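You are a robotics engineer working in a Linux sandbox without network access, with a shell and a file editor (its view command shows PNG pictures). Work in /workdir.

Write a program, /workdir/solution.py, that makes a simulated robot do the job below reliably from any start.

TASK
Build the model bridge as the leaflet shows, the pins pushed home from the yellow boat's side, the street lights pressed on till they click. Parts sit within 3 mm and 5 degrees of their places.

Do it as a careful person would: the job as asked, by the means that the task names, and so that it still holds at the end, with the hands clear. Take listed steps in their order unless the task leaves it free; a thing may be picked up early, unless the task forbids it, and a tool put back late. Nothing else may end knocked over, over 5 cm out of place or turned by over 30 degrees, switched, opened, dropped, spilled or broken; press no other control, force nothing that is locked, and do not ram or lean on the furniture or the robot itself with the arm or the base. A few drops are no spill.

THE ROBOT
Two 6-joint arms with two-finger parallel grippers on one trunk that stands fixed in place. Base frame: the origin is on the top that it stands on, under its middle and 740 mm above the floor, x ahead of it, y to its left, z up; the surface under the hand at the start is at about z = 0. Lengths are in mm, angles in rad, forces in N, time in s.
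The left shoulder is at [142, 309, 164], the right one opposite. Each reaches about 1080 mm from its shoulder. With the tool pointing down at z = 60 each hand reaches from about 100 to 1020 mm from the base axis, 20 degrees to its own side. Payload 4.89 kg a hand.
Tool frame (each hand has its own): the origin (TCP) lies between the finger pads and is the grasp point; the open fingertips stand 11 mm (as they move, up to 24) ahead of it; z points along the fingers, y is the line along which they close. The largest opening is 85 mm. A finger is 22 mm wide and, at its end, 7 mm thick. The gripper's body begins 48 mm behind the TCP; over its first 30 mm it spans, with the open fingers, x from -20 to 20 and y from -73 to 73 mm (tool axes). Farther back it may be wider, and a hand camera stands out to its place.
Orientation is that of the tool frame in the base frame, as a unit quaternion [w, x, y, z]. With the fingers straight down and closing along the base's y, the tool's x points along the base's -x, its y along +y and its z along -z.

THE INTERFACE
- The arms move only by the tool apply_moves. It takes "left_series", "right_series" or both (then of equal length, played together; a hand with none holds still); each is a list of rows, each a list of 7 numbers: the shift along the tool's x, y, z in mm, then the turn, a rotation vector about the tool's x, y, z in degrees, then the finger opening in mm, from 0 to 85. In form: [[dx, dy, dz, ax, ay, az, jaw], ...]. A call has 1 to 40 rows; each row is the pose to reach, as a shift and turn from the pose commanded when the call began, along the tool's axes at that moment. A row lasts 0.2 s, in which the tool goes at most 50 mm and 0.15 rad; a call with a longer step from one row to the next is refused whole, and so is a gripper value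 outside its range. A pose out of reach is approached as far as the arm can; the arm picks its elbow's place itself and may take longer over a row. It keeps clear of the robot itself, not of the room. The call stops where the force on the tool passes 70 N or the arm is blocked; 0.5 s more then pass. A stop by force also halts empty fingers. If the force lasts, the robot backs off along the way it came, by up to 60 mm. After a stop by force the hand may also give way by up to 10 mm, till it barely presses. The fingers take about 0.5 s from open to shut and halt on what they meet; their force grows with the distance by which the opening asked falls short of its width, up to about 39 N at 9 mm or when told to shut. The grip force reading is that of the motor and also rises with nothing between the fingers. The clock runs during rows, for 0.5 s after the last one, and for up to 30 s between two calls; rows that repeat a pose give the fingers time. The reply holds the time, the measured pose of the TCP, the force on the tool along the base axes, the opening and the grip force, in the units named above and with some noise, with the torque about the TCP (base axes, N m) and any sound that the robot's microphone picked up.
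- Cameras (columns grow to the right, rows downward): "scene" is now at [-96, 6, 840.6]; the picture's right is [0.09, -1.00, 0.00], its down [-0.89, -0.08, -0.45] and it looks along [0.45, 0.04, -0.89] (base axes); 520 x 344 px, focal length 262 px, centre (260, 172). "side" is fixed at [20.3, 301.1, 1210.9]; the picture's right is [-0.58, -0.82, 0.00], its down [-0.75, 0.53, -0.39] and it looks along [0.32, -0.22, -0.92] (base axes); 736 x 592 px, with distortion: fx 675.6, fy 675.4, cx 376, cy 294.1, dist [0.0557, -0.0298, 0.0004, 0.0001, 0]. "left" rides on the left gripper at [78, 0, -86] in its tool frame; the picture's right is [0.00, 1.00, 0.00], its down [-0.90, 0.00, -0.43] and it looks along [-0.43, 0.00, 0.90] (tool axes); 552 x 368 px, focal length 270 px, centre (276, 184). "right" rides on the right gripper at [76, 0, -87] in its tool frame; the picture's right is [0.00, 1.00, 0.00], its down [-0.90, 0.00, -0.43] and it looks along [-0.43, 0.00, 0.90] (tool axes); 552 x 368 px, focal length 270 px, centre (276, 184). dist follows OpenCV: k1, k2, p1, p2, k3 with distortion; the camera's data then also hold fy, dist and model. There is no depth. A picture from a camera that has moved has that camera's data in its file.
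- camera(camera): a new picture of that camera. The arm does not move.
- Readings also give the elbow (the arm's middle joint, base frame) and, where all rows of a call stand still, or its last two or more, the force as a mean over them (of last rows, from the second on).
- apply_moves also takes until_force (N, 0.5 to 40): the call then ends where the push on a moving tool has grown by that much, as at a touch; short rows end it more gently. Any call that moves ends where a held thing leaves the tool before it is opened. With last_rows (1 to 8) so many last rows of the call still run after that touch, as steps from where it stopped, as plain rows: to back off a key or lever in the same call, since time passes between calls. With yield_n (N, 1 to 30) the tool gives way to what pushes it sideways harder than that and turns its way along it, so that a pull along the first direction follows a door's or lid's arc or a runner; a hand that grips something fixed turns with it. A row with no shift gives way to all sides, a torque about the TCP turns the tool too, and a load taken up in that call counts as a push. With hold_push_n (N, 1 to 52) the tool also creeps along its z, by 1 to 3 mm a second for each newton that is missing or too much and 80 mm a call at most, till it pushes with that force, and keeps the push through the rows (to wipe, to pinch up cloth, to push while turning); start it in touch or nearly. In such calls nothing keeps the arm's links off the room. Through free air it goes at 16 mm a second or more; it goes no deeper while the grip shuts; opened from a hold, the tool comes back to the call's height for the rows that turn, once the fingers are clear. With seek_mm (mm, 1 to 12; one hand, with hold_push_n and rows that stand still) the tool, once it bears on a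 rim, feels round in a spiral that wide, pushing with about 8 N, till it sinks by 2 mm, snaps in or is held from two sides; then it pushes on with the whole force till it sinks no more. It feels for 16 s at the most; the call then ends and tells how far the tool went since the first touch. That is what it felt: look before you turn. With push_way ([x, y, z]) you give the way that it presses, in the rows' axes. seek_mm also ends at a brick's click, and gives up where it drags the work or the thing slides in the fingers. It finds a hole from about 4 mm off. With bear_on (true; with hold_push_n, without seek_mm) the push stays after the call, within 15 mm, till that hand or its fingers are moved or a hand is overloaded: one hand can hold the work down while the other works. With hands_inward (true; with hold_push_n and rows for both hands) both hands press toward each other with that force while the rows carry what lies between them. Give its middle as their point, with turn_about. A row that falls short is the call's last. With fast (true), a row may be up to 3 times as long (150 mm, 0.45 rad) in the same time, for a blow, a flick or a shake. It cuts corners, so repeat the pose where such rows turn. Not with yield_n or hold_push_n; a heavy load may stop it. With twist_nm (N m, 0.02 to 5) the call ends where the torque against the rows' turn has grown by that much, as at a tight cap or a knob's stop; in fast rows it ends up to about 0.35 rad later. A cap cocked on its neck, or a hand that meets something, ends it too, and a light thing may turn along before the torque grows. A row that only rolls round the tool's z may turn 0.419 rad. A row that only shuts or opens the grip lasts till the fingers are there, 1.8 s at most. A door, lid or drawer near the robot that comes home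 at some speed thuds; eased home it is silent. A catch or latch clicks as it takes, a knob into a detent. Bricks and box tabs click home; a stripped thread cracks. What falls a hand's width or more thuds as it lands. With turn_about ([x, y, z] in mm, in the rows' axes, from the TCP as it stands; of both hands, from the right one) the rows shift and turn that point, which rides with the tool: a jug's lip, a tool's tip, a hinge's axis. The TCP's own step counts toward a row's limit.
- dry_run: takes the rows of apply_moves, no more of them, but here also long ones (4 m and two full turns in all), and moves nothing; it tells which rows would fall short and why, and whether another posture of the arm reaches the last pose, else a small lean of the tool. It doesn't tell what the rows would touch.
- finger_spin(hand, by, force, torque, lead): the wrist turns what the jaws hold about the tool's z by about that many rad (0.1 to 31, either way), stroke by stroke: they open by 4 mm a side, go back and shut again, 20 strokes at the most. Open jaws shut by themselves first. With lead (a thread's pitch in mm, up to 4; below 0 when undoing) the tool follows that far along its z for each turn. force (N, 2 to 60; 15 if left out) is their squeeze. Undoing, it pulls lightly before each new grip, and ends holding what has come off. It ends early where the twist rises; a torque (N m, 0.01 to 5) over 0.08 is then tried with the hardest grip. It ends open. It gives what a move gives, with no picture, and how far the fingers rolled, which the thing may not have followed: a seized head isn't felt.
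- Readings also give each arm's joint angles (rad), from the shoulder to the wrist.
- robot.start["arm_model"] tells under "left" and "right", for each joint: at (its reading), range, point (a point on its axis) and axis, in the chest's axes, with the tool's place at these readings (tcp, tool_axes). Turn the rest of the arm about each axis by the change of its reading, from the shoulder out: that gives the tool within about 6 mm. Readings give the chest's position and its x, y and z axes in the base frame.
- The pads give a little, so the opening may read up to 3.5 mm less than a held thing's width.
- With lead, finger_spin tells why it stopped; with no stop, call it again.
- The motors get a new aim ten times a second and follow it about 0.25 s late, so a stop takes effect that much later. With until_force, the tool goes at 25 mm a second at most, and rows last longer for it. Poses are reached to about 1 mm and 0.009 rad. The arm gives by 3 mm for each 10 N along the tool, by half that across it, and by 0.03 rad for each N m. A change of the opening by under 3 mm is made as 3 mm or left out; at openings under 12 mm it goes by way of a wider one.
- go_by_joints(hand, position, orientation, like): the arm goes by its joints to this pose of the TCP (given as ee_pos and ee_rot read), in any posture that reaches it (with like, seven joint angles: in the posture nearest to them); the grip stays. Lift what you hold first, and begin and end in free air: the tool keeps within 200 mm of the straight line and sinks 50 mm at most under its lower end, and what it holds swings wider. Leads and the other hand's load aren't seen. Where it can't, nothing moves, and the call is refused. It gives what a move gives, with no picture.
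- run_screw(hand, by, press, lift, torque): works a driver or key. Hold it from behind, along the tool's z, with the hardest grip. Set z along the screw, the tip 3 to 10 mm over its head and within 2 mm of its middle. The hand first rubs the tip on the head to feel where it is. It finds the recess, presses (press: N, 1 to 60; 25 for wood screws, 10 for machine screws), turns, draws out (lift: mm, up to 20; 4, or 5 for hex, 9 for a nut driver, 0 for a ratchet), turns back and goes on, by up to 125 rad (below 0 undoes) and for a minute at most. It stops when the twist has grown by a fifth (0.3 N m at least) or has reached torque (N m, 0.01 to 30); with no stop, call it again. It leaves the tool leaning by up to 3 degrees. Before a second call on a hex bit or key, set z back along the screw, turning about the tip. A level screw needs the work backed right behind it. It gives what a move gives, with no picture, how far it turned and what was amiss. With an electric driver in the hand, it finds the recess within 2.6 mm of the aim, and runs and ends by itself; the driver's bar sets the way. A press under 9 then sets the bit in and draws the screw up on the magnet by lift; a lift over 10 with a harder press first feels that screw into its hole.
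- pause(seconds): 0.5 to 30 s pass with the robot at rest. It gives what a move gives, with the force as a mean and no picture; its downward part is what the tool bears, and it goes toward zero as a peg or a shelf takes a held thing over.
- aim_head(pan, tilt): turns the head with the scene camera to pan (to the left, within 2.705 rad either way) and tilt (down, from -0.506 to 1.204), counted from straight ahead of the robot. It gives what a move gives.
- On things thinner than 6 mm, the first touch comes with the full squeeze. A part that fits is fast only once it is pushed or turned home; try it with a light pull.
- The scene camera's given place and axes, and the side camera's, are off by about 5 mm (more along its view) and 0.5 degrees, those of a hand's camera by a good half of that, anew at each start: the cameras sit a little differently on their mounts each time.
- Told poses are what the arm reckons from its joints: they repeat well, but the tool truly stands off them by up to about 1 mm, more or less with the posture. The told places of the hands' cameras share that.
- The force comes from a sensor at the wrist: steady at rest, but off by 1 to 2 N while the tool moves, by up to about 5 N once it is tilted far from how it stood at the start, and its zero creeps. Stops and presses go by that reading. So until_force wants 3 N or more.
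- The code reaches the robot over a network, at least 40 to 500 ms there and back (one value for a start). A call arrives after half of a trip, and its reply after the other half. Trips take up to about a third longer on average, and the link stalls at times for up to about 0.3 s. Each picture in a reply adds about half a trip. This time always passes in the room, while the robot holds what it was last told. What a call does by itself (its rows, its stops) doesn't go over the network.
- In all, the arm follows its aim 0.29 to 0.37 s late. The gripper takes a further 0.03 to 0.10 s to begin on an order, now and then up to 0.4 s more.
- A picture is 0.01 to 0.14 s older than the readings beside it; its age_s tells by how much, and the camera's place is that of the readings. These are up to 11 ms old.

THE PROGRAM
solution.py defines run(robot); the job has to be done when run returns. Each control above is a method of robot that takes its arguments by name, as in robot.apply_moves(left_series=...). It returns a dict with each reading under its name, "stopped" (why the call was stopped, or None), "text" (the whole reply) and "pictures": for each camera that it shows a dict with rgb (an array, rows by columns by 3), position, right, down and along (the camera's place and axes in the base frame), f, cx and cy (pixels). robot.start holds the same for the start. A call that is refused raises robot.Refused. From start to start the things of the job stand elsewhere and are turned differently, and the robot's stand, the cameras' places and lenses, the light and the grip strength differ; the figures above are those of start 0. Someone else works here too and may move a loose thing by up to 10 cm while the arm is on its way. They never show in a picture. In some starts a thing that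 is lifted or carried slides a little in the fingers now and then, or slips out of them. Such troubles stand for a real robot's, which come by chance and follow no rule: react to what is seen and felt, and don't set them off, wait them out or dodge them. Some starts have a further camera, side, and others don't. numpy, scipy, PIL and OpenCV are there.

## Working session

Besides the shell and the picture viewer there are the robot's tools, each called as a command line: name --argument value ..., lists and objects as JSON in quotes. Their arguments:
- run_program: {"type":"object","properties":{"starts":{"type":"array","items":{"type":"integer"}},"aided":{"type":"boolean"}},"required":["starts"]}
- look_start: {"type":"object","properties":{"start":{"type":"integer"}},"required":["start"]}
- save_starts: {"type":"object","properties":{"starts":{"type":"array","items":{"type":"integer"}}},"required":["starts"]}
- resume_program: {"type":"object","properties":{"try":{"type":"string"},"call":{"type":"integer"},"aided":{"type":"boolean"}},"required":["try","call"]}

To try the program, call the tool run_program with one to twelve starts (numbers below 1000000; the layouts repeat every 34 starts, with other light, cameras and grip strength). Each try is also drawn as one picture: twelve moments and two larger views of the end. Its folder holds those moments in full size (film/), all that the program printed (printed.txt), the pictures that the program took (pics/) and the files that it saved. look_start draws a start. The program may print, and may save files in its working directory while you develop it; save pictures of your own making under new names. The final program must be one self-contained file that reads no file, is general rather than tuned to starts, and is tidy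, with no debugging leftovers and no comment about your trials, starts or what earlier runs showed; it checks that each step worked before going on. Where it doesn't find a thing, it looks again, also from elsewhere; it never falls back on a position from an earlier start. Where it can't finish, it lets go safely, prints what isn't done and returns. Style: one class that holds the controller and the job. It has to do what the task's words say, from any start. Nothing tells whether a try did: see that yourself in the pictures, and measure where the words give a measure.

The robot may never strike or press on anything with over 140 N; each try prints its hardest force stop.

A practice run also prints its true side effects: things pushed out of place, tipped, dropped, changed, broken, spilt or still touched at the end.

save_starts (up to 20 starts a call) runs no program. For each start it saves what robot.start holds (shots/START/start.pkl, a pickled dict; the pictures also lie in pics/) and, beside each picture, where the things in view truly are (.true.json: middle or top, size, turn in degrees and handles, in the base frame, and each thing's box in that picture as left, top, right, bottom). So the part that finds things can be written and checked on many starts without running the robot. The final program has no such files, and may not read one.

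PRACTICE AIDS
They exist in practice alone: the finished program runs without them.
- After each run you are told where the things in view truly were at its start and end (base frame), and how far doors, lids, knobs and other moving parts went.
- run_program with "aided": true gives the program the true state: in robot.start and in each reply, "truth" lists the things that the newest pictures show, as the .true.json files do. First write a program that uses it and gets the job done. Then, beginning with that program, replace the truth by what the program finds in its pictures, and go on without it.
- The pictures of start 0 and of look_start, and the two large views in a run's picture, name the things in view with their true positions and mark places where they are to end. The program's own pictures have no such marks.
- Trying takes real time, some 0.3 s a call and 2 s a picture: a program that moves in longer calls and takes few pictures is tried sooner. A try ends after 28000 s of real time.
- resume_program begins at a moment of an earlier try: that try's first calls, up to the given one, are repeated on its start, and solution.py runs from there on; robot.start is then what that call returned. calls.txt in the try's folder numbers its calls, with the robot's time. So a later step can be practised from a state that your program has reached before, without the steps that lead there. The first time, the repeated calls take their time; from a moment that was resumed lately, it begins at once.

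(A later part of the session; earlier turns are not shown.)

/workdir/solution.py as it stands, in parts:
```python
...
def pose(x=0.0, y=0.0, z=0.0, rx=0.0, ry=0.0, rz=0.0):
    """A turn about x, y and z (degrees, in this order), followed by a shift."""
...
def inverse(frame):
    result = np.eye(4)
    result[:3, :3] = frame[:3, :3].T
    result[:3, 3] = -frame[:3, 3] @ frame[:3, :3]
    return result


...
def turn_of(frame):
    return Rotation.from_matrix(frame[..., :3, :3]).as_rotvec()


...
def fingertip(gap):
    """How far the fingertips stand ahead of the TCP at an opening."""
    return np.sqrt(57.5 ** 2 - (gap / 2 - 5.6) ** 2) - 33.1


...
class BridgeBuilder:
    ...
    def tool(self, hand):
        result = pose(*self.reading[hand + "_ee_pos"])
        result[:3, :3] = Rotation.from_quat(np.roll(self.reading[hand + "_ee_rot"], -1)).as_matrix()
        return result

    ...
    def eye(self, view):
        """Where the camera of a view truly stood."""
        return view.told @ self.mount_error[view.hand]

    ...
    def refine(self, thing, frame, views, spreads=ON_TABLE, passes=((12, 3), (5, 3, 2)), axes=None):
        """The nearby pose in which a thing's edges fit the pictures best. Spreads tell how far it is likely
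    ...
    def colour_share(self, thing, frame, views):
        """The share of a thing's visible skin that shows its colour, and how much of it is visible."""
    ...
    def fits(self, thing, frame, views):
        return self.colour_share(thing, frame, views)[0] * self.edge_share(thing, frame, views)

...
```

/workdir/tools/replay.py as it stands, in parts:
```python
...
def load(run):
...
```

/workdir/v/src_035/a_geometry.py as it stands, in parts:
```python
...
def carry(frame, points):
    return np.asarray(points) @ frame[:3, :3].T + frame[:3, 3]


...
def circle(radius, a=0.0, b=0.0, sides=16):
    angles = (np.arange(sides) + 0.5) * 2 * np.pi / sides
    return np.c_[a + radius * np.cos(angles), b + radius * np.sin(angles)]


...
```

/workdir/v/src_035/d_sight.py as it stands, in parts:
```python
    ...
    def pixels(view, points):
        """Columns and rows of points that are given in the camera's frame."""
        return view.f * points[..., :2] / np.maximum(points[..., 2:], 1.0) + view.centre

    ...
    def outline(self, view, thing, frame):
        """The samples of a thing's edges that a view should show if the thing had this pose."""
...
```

```bash
cd /workdir && export OMP_NUM_THREADS=1 && cat > tools/t_grip.py <<'EOF'
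import sys; sys.path.insert(0, "tools")
from replay import *
from solution import pose, inverse, fingertip, carry
def trials(b, part, view, n=6):
    pads = view.tool @ pose(z=fingertip(view.gap) - 8)
    pads = pads @ pose(ry=np.degrees(np.arctan2(pads[2, 0], pads[2, 2])))
    expected = inverse(pads) @ view.tool @ inverse(part.grasp)
    T = [(pose(z=-down), 0.6, 0.15 + down / 12, 0.006, down / 160) for down in (0, 4, 8)]
    T.append((pose(), 0.6, 0.15, 0.08, 0.08))
    T += [(pose(ry=turn), 5, 5, 0.08, 0.13) for turn in (0, -12, 12, -25, 25, -40, 40, -60, 60, -85, 85)]
    for start, sideways, down, turning, doubt in T[:n]:
        frame = b.refine(part, pads @ start @ expected, [view], (sideways, 0.15, down, 0.003, turning, 0.003),
                         [(24, 5), (8, 3, 2)] if turning > 0.01 else [(7, 3), (3, 2)], pads)
        d = inverse(pads) @ frame @ inverse(expected)
        print("  ", view.n, f"doubt {doubt:.2f} fit {b.fits(part, frame, [view]):.3f} col {b.colour_share(part, frame, [view])[0]:.2f}", d[:3, 3], round(np.degrees(S.turn_of(d))[1], 1))
if __name__ == "__main__":
    b, view, pics = load("runs/037_start1035")
    part = next(p for p in b.parts if p.kind.name == "pin")
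    g = [g for g in part.kind.grasps if g.cost == 3.5 and not g.skew and g.width == 18][0]
    part.hand, part.grasp, part.pose = "right", g.frame, np.eye(4)
    for n in (286, 294, 308, 316):
        trials(b, part, view(n, 16.5), 5)
    b, view, pics = load("runs/038_start1044")
    part = next(p for p in b.parts if p.kind.name == "street light")
    g = part.kind.grasps[0]
    part.hand, part.grasp, part.pose = "right", g.frame, np.eye(4)
    for n in (611, 863):
        v = view(n, 19.5); print(np.degrees(np.arccos(-v.tool[2, 2])), np.degrees(np.arccos(-g.frame[2, 2])))
        trials(b, part, v, 15 if n == 611 else 5)
EOF
python tools/t_grip.py
```

```text
   286 doubt 0.00 fit 0.028 col 0.69 [0.17 0.   0.01] -0.0
   286 doubt 0.03 fit 0.047 col 0.52 [-1.14  0.01 -4.79] 0.0
   286 doubt 0.05 fit 0.044 col 0.52 [ 0.63  0.02 -6.82] -0.0
   286 doubt 0.08 fit 0.046 col 0.61 [1.1  0.1  0.03] 12.4
   286 doubt 0.13 fit 0.144 col 0.95 [12.99 -0.04 -0.59] 10.2
   294 doubt 0.00 fit 0.037 col 0.69 [ 0.46 -0.    0.02] 0.0
   294 doubt 0.03 fit 0.045 col 0.52 [-1.28 -0.01 -4.86] -0.0
   294 doubt 0.05 fit 0.047 col 0.52 [ 0.51 -0.01 -7.06] -0.0
   294 doubt 0.08 fit 0.042 col 0.64 [ 0.84 -0.21 -0.07] 7.4
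   294 doubt 0.13 fit 0.157 col 0.95 [12.2  -0.07  0.08] 11.6
   308 doubt 0.00 fit 0.046 col 0.69 [-0.16  0.01 -0.01] -0.0
   308 doubt 0.03 fit 0.047 col 0.67 [ 0.03  0.02 -3.98] 0.0
   308 doubt 0.05 fit 0.055 col 0.52 [ 0.49  0.01 -7.08] 0.0
   308 doubt 0.08 fit 0.056 col 0.74 [ 0.22  0.01 -0.03] -5.3
   308 doubt 0.13 fit 0.155 col 0.95 [11.65 -0.    0.55] 6.9
   316 doubt 0.00 fit 0.055 col 0.69 [-0.53  0.   -0.02] -0.0
   316 doubt 0.03 fit 0.061 col 0.55 [-1.79 -0.   -4.98] -0.0
   316 doubt 0.05 fit 0.061 col 0.52 [ 0.21 -0.01 -7.54] -0.0
   316 doubt 0.08 fit 0.055 col 0.64 [0.03 0.1  0.02] 10.1
   316 doubt 0.13 fit 0.218 col 1.00 [12.37 -0.06 -0.91] 17.3
34.83945795960968 34.999999999999986
   611 doubt 0.00 fit 0.133 col 0.66 [-0.07 -0.01  0.  ] -0.0
   611 doubt 0.03 fit 0.121 col 0.59 [ 0.54 -0.05 -4.  ] -0.0
   611 doubt 0.05 fit 0.118 col 0.60 [ 0.21  0.   -8.04] -0.0
   611 doubt 0.08 fit 0.120 col 0.59 [ 0.38 -0.05  0.07] -2.4
   611 doubt 0.13 fit 0.156 col 0.66 [-1.44 -0.19  4.36] -2.9
   611 doubt 0.13 fit 0.147 col 0.64 [-8.51 -0.05  3.52] -14.2
   611 doubt 0.13 fit 0.141 col 0.64 [-3.38 -0.17 -4.14] 10.8
   611 doubt 0.13 fit 0.142 col 0.56 [4.2 0.  9.5] -27.4
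   611 doubt 0.13 fit 0.160 col 0.61 [-7.    0.01  8.28] 30.5
   611 doubt 0.13 fit 0.163 col 0.63 [-4.55  0.22  5.45] -48.6
   611 doubt 0.13 fit 0.122 col 0.43 [5.   0.03 8.57] 49.3
   611 doubt 0.13 fit 0.144 col 0.42 [  6.73  -0.08 -13.22] -62.3
   611 doubt 0.13 fit 0.135 col 0.46 [4.24 0.01 7.8 ] 52.0
   611 doubt 0.13 fit 0.261 col 0.69 [ 2.55 -0.05 -0.12] -82.8
   611 doubt 0.13 fit 0.323 col 0.87 [-9.29  0.06 -1.29] 89.9
34.71203068534675 34.999999999999986
   863 doubt 0.00 fit 0.128 col 0.81 [ 0.27 -0.03 -0.  ] 0.0
   863 doubt 0.03 fit 0.141 col 0.80 [ 0.68 -0.05 -4.02] 0.0
   863 doubt 0.05 fit 0.126 col 0.80 [ 0.78 -0.02 -7.91] -0.0
   863 doubt 0.08 fit 0.124 col 0.81 [ 0.12 -0.12  0.03] 3.6
   863 doubt 0.13 fit 0.201 col 0.81 [4.61 0.05 4.45] 0.0
```

```bash
cd /workdir && export OMP_NUM_THREADS=1 && python - <<'EOF'
import sys; sys.path.insert(0, "tools")
from t_grip import *
b, view, pics = load("runs/037_start1035")
print(list(pics)[:18], b.mount_error, b.plate.pose)
part = next(p for p in b.parts if p.kind.name == "pin")
for g in part.kind.grasps:
    if g.cost == 3.5 and not g.skew and g.width == 18: print(g.frame); break
part.hand, part.grasp, part.pose = "right", g.frame, np.eye(4)
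v = view(286, 16.5)
print(inverse(v.tool) @ v.told)
f = v.tool @ inverse(g.frame)
o = b.outline(v, part, f)
px = b.pixels(v, carry(inverse(b.eye(v)) @ f, o[:, :3]))
im = cv2.resize(np.clip(v.image[..., ::-1] * 1.6, 0, 255).astype(np.uint8), None, fx=3, fy=3)
for p in px: cv2.circle(im, tuple(((p + 0.5) * 3).astype(int)), 2, (0, 255, 0), -1)
cv2.imwrite("chk/z.png", im[500:, 500:1150])
EOF
```

```text
[11, 15, 19, 23, 26, 29, 32, 34, 46, 50, 54, 58, 61, 63, 66, 68, 78, 81] {'left': array([[ 1.  , -0.01,  0.  ,  0.12],
       [ 0.01,  1.  , -0.  ,  1.2 ],
       [-0.  ,  0.  ,  1.  , -2.27],
       [ 0.  ,  0.  ,  0.  ,  1.  ]]), 'right': array([[ 1.  , -0.01,  0.  , -0.26],
       [ 0.01,  1.  , -0.  ,  0.36],
       [-0.  ,  0.  ,  1.  , -8.68],
       [ 0.  ,  0.  ,  0.  ,  1.  ]])} [[  1.     0.     0.   315.67]
 [ -0.     1.     0.    15.38]
 [  0.     0.     1.     0.  ]
 [  0.     0.     0.     1.  ]]
[[  0.98   0.     0.19 -18.64]
 [  0.    -1.     0.     0.  ]
 [  0.19   0.    -0.98  18.75]
 [  0.     0.     0.     1.  ]]
[[ -0.    -0.9   -0.43  76.09]
 [  1.    -0.    -0.     0.  ]
 [  0.    -0.43   0.9  -86.1 ]
 [  0.     0.     0.     1.  ]]
```

View /workdir/chk/z.png

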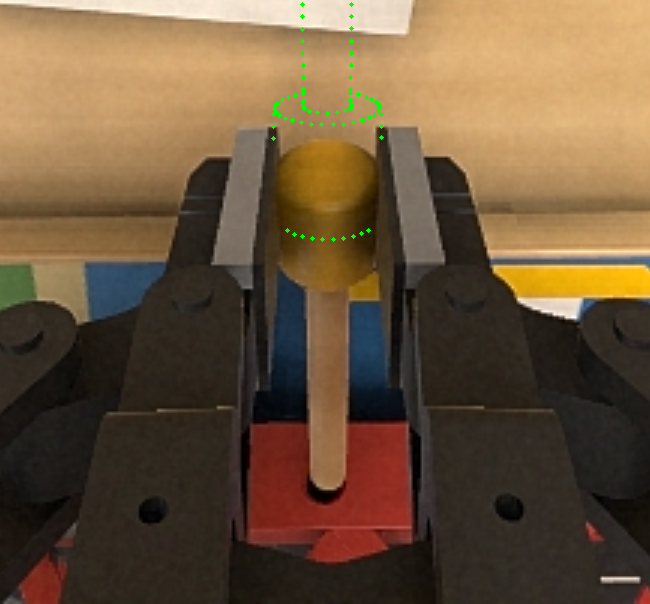

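```bash
cd /workdir && export OMP_NUM_THREADS=1 && python - <<'EOF'
import sys; sys.path.insert(0, "tools")
from t_grip import *
b, view, pics = load("runs/037_start1035")
part = next(p for p in b.parts if p.kind.name == "pin")
g = [g for g in part.kind.grasps if g.cost == 1 and not g.skew and g.width == 18][0]
part.hand, part.grasp, part.pose = "right", g.frame, np.eye(4)
for n in (286, 294, 308, 316):
    trials(b, part, view(n, 16.5), 5)
b, view, pics = load("runs/038_start1044")
part = next(p for p in b.parts if p.kind.name == "street light")
part.hand, part.pose = "right", np.eye(4)
v = view(863, 19.5)
def sc(g):
    part.grasp = g.frame
    return b.fits(part, v.tool @ inverse(g.frame), [v])
g = max(part.kind.grasps[:12], key=sc); part.grasp = g.frame
for n in (611, 863, 872):
    v = view(n, 19.5); print(np.degrees(np.arccos(-v.tool[2, 2])), np.degrees(np.arccos(-g.frame[2, 2])))
    trials(b, part, v, 15 if n == 611 else 5)
EOF
```

```text
   286 doubt 0.00 fit 0.659 col 0.89 [ 0.77 -0.04  0.08] -0.3
   286 doubt 0.03 fit 0.611 col 0.89 [ 2.76 -0.07 -1.98] -0.2
   286 doubt 0.05 fit 0.275 col 0.82 [ 0.2  -0.21 -7.29] -0.1
   286 doubt 0.08 fit 0.735 col 0.89 [ 0.42 -0.01  0.13] -3.5
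   286 doubt 0.13 fit 0.725 col 0.89 [-1.02 -0.02  1.82] -2.8
   294 doubt 0.00 fit 0.651 col 0.92 [0.73 0.02 0.08] -0.3
   294 doubt 0.03 fit 0.369 col 0.91 [ 0.83  0.08 -3.3 ] -0.1
   294 doubt 0.05 fit 0.319 col 0.82 [ 0.85 -0.25 -6.13] -0.2
   294 doubt 0.08 fit 0.746 col 0.89 [0.15 0.03 0.25] -4.2
   294 doubt 0.13 fit 0.745 col 0.89 [-1.7   0.04  2.38] -3.4
   308 doubt 0.00 fit 0.564 col 0.92 [0.85 0.05 0.08] -0.2
   308 doubt 0.03 fit 0.541 col 0.97 [ 2.57  0.04 -2.22] -0.2
   308 doubt 0.05 fit 0.280 col 0.83 [ 0.19  0.15 -7.38] -0.1
   308 doubt 0.08 fit 0.738 col 0.89 [ 0.11 -0.26  0.24] -5.3
   308 doubt 0.13 fit 0.745 col 0.89 [-1.   -0.15  1.41] -4.8
   316 doubt 0.00 fit 0.624 col 0.94 [0.75 0.06 0.08] -0.4
   316 doubt 0.03 fit 0.596 col 0.97 [ 2.5   0.1  -2.52] -0.2
   316 doubt 0.05 fit 0.277 col 0.85 [ 0.82 -0.15 -6.67] -0.1
   316 doubt 0.08 fit 0.770 col 0.94 [ 0.46 -0.09  0.07] -1.8
   316 doubt 0.13 fit 0.763 col 0.94 [-0.64 -0.09  1.44] -1.3
34.83945795960968 34.999999999999986
   611 doubt 0.00 fit 0.168 col 0.59 [ 0.08 -0.01  0.01] 0.0
   611 doubt 0.03 fit 0.185 col 0.67 [-0.78  0.09 -3.91] -0.3
   611 doubt 0.05 fit 0.175 col 0.69 [-0.44  0.12 -8.04] -0.2
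   611 doubt 0.08 fit 0.226 col 0.79 [-0.19  0.03  0.03] -5.5
   611 doubt 0.13 fit 0.300 col 0.75 [-3.58 -0.03 -1.69] 0.2
   611 doubt 0.13 fit 0.241 col 0.61 [ 3.27  0.14 -3.58] -14.4
   611 doubt 0.13 fit 0.138 col 0.38 [  7.1   -0.24 -12.09] 8.7
   611 doubt 0.13 fit 0.152 col 0.54 [ 0.02  0.12 -0.46] -24.9
   611 doubt 0.13 fit 0.167 col 0.61 [-10.55   0.28   6.95] 25.7
   611 doubt 0.13 fit 0.141 col 0.53 [-4.25  0.16  4.61] -42.2
   611 doubt 0.13 fit 0.175 col 0.62 [-7.27 -0.16 11.11] 47.1
   611 doubt 0.13 fit 0.145 col 0.58 [-5.98  0.05  4.11] -72.9
   611 doubt 0.13 fit 0.160 col 0.66 [-7.66 -0.09 -0.46] 48.8
   611 doubt 0.13 fit 0.099 col 0.57 [-4.93  0.06 -4.11] -80.7
   611 doubt 0.13 fit 0.117 col 0.58 [-3.63 -0.08 -5.32] 83.6
34.71203068534675 34.999999999999986
   863 doubt 0.00 fit 0.632 col 0.98 [-0.   -0.08  0.09] 0.0
   863 doubt 0.03 fit 0.260 col 1.00 [-0.09  0.11 -3.73] 0.0
   863 doubt 0.05 fit 0.198 col 1.00 [-0.55  0.02 -7.73] -0.2
   863 doubt 0.08 fit 0.634 col 0.98 [-0.23 -0.14  0.13] 0.2
   863 doubt 0.13 fit 0.643 col 0.98 [ 0.07 -0.2   0.44] -0.1
34.94358826965165 34.999999999999986
   872 doubt 0.00 fit 0.609 col 1.00 [0.54 0.3  0.1 ] 0.2
   872 doubt 0.03 fit 0.268 col 1.00 [ 0.79  0.06 -4.  ] 0.3
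   872 doubt 0.05 fit 0.198 col 1.00 [ 0.47 -0.02 -7.85] 0.2
   872 doubt 0.08 fit 0.613 col 1.00 [0.41 0.44 0.28] 0.3
   872 doubt 0.13 fit 0.618 col 1.00 [0.14 0.34 0.69] 0.5
```

```bash
cd /workdir && export OMP_NUM_THREADS=1 && cat > tools/ends.py <<'EOF'
import sys, glob, cv2, numpy as np
ims = []
for run in sorted(r for b in sys.argv[1:] for r in glob.glob(f"runs/{b}_start*")):
    im = cv2.imread(sorted(glob.glob(run + "/film/*.png"))[-1])
    f = im.astype(np.float32) + 8
    red = ((f[..., 2] / f[..., 1] > 2.0) & (f[..., 2] > 50)).astype(np.float32)
    green = ((f[..., 1] / f[..., 2] > 1.15) & (f[..., 1] / f[..., 0] > 1.3)).astype(np.float32)
    s = im.shape[1] / 520
    d = cv2.GaussianBlur(red, (0, 0), 12 * s) * cv2.GaussianBlur(green, (0, 0), 50 * s)
    y, x = np.unravel_index(d.argmax(), d.shape)
    c = cv2.getRectSubPix(im, (int(170 * s), int(96 * s)), (float(x), float(y)))
    c = cv2.resize(np.clip(c * 1.4, 0, 255).astype(np.uint8), (392, 221), interpolation=cv2.INTER_CUBIC)
    cv2.putText(c, run.split("start")[1], (3, 18), 0, 0.6, (255, 255, 255), 2)
    ims.append(c)
while len(ims) % 4: ims.append(0 * ims[0])
cv2.imwrite("chk/ends.png", np.vstack([np.hstack(ims[i:i+4]) for i in range(0, len(ims), 4)]))
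EOF
python tools/ends.py 037 038; cat runs/03[578]_start*/printed.txt | sort | uniq -c; grep -l slipped runs/03[578]_start*/printed.txt | wc -l
```

```text
      1 Setback: the deck slipped out of the fingers.
      2 Setback: the fingers did not get hold of the brace.
      1 Setback: the fingers did not get hold of the pin.
      1 Setback: the fingers did not get hold of the ramp.
      1 Setback: the fingers met something on their way to the brace.
      2 Setback: the pier slipped out of the fingers.
      9 Setback: the pin slipped out of the fingers.
      3 Setback: the ramp slipped out of the fingers.
      1 Setback: the street light did not click.
      1 Setback: the street light slipped out of the fingers.
      5 Setback: the truss slipped out of the fingers.
     36 The bridge is built.
13
```

View /workdir/chk/ends.png

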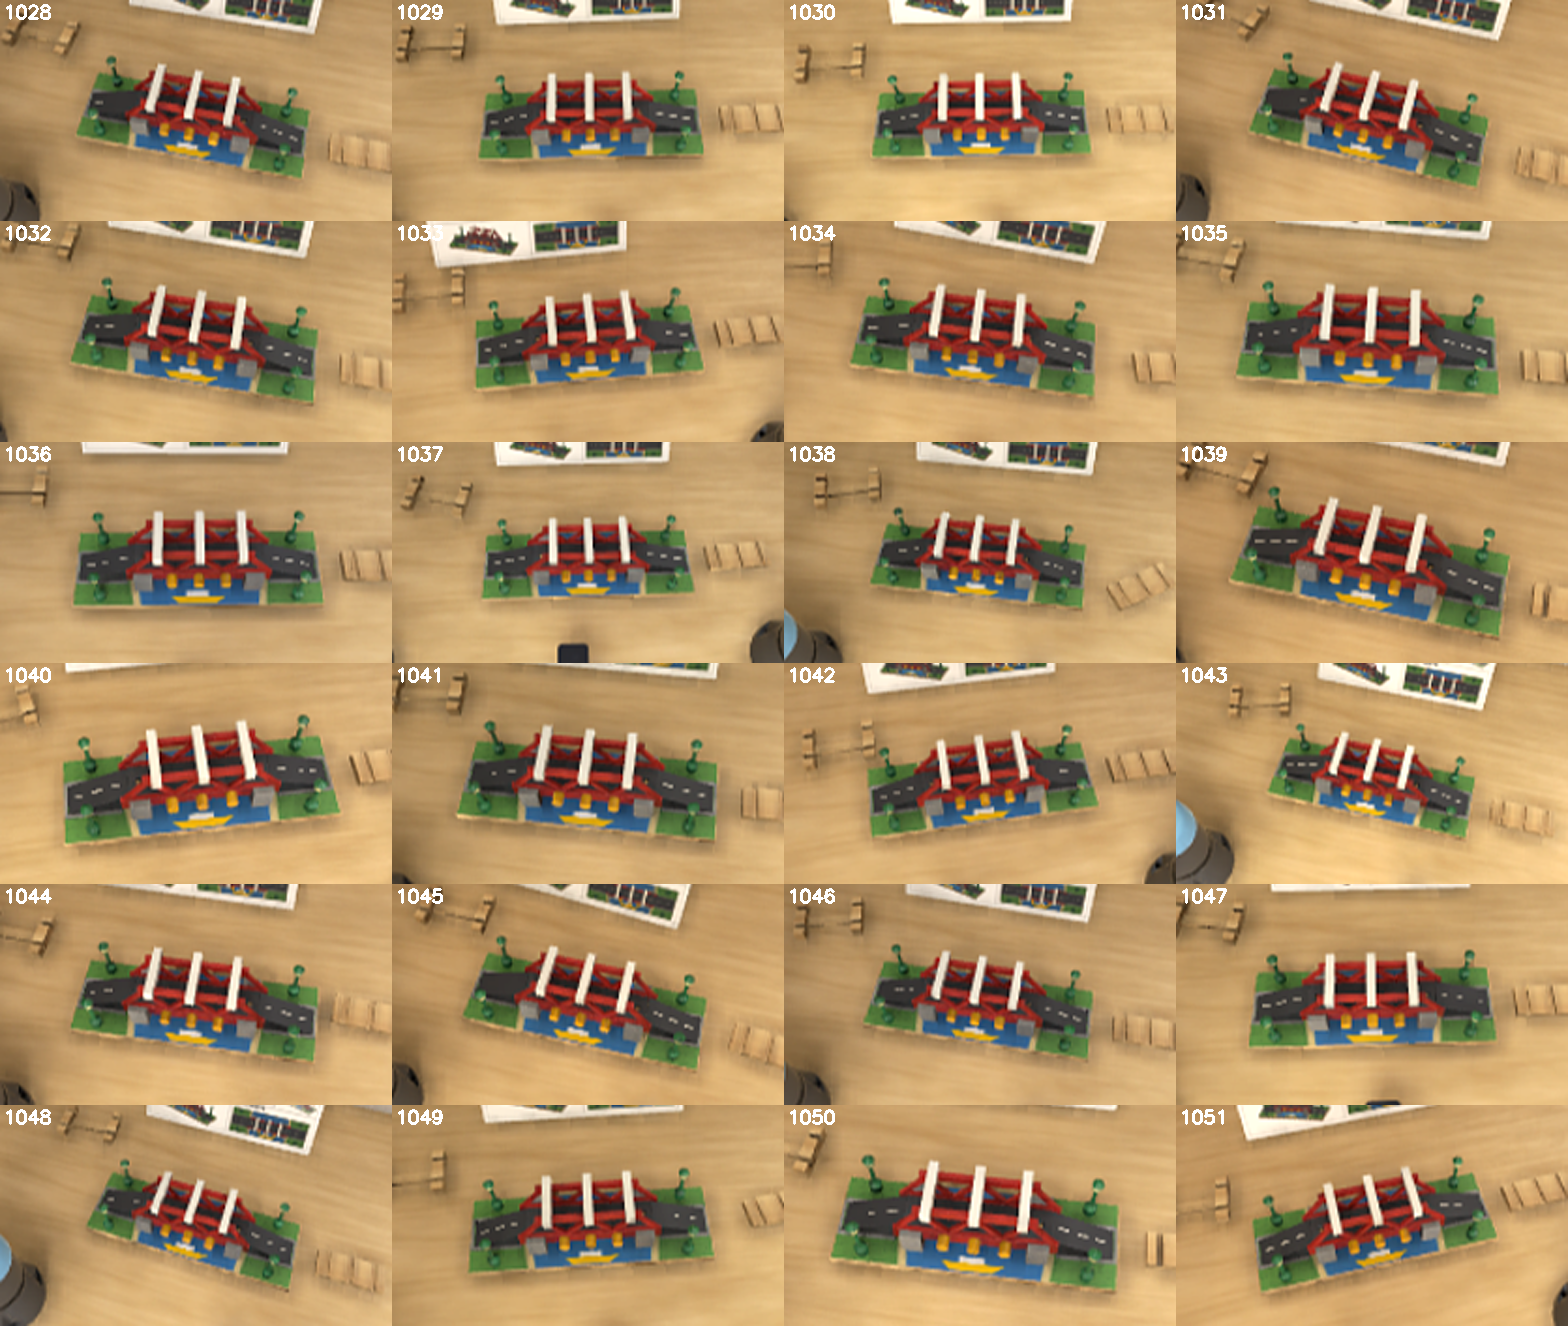

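```bash
cd /workdir && cmp solution.py runs/038_start1051/solution.py && cmp solution.py runs/035_start1011/solution.py && echo same && grep -n -E "open\(|pickle|truth|imwrite|imread" solution.py; grep -c "^class " solution.py
```

```text
same
1
```

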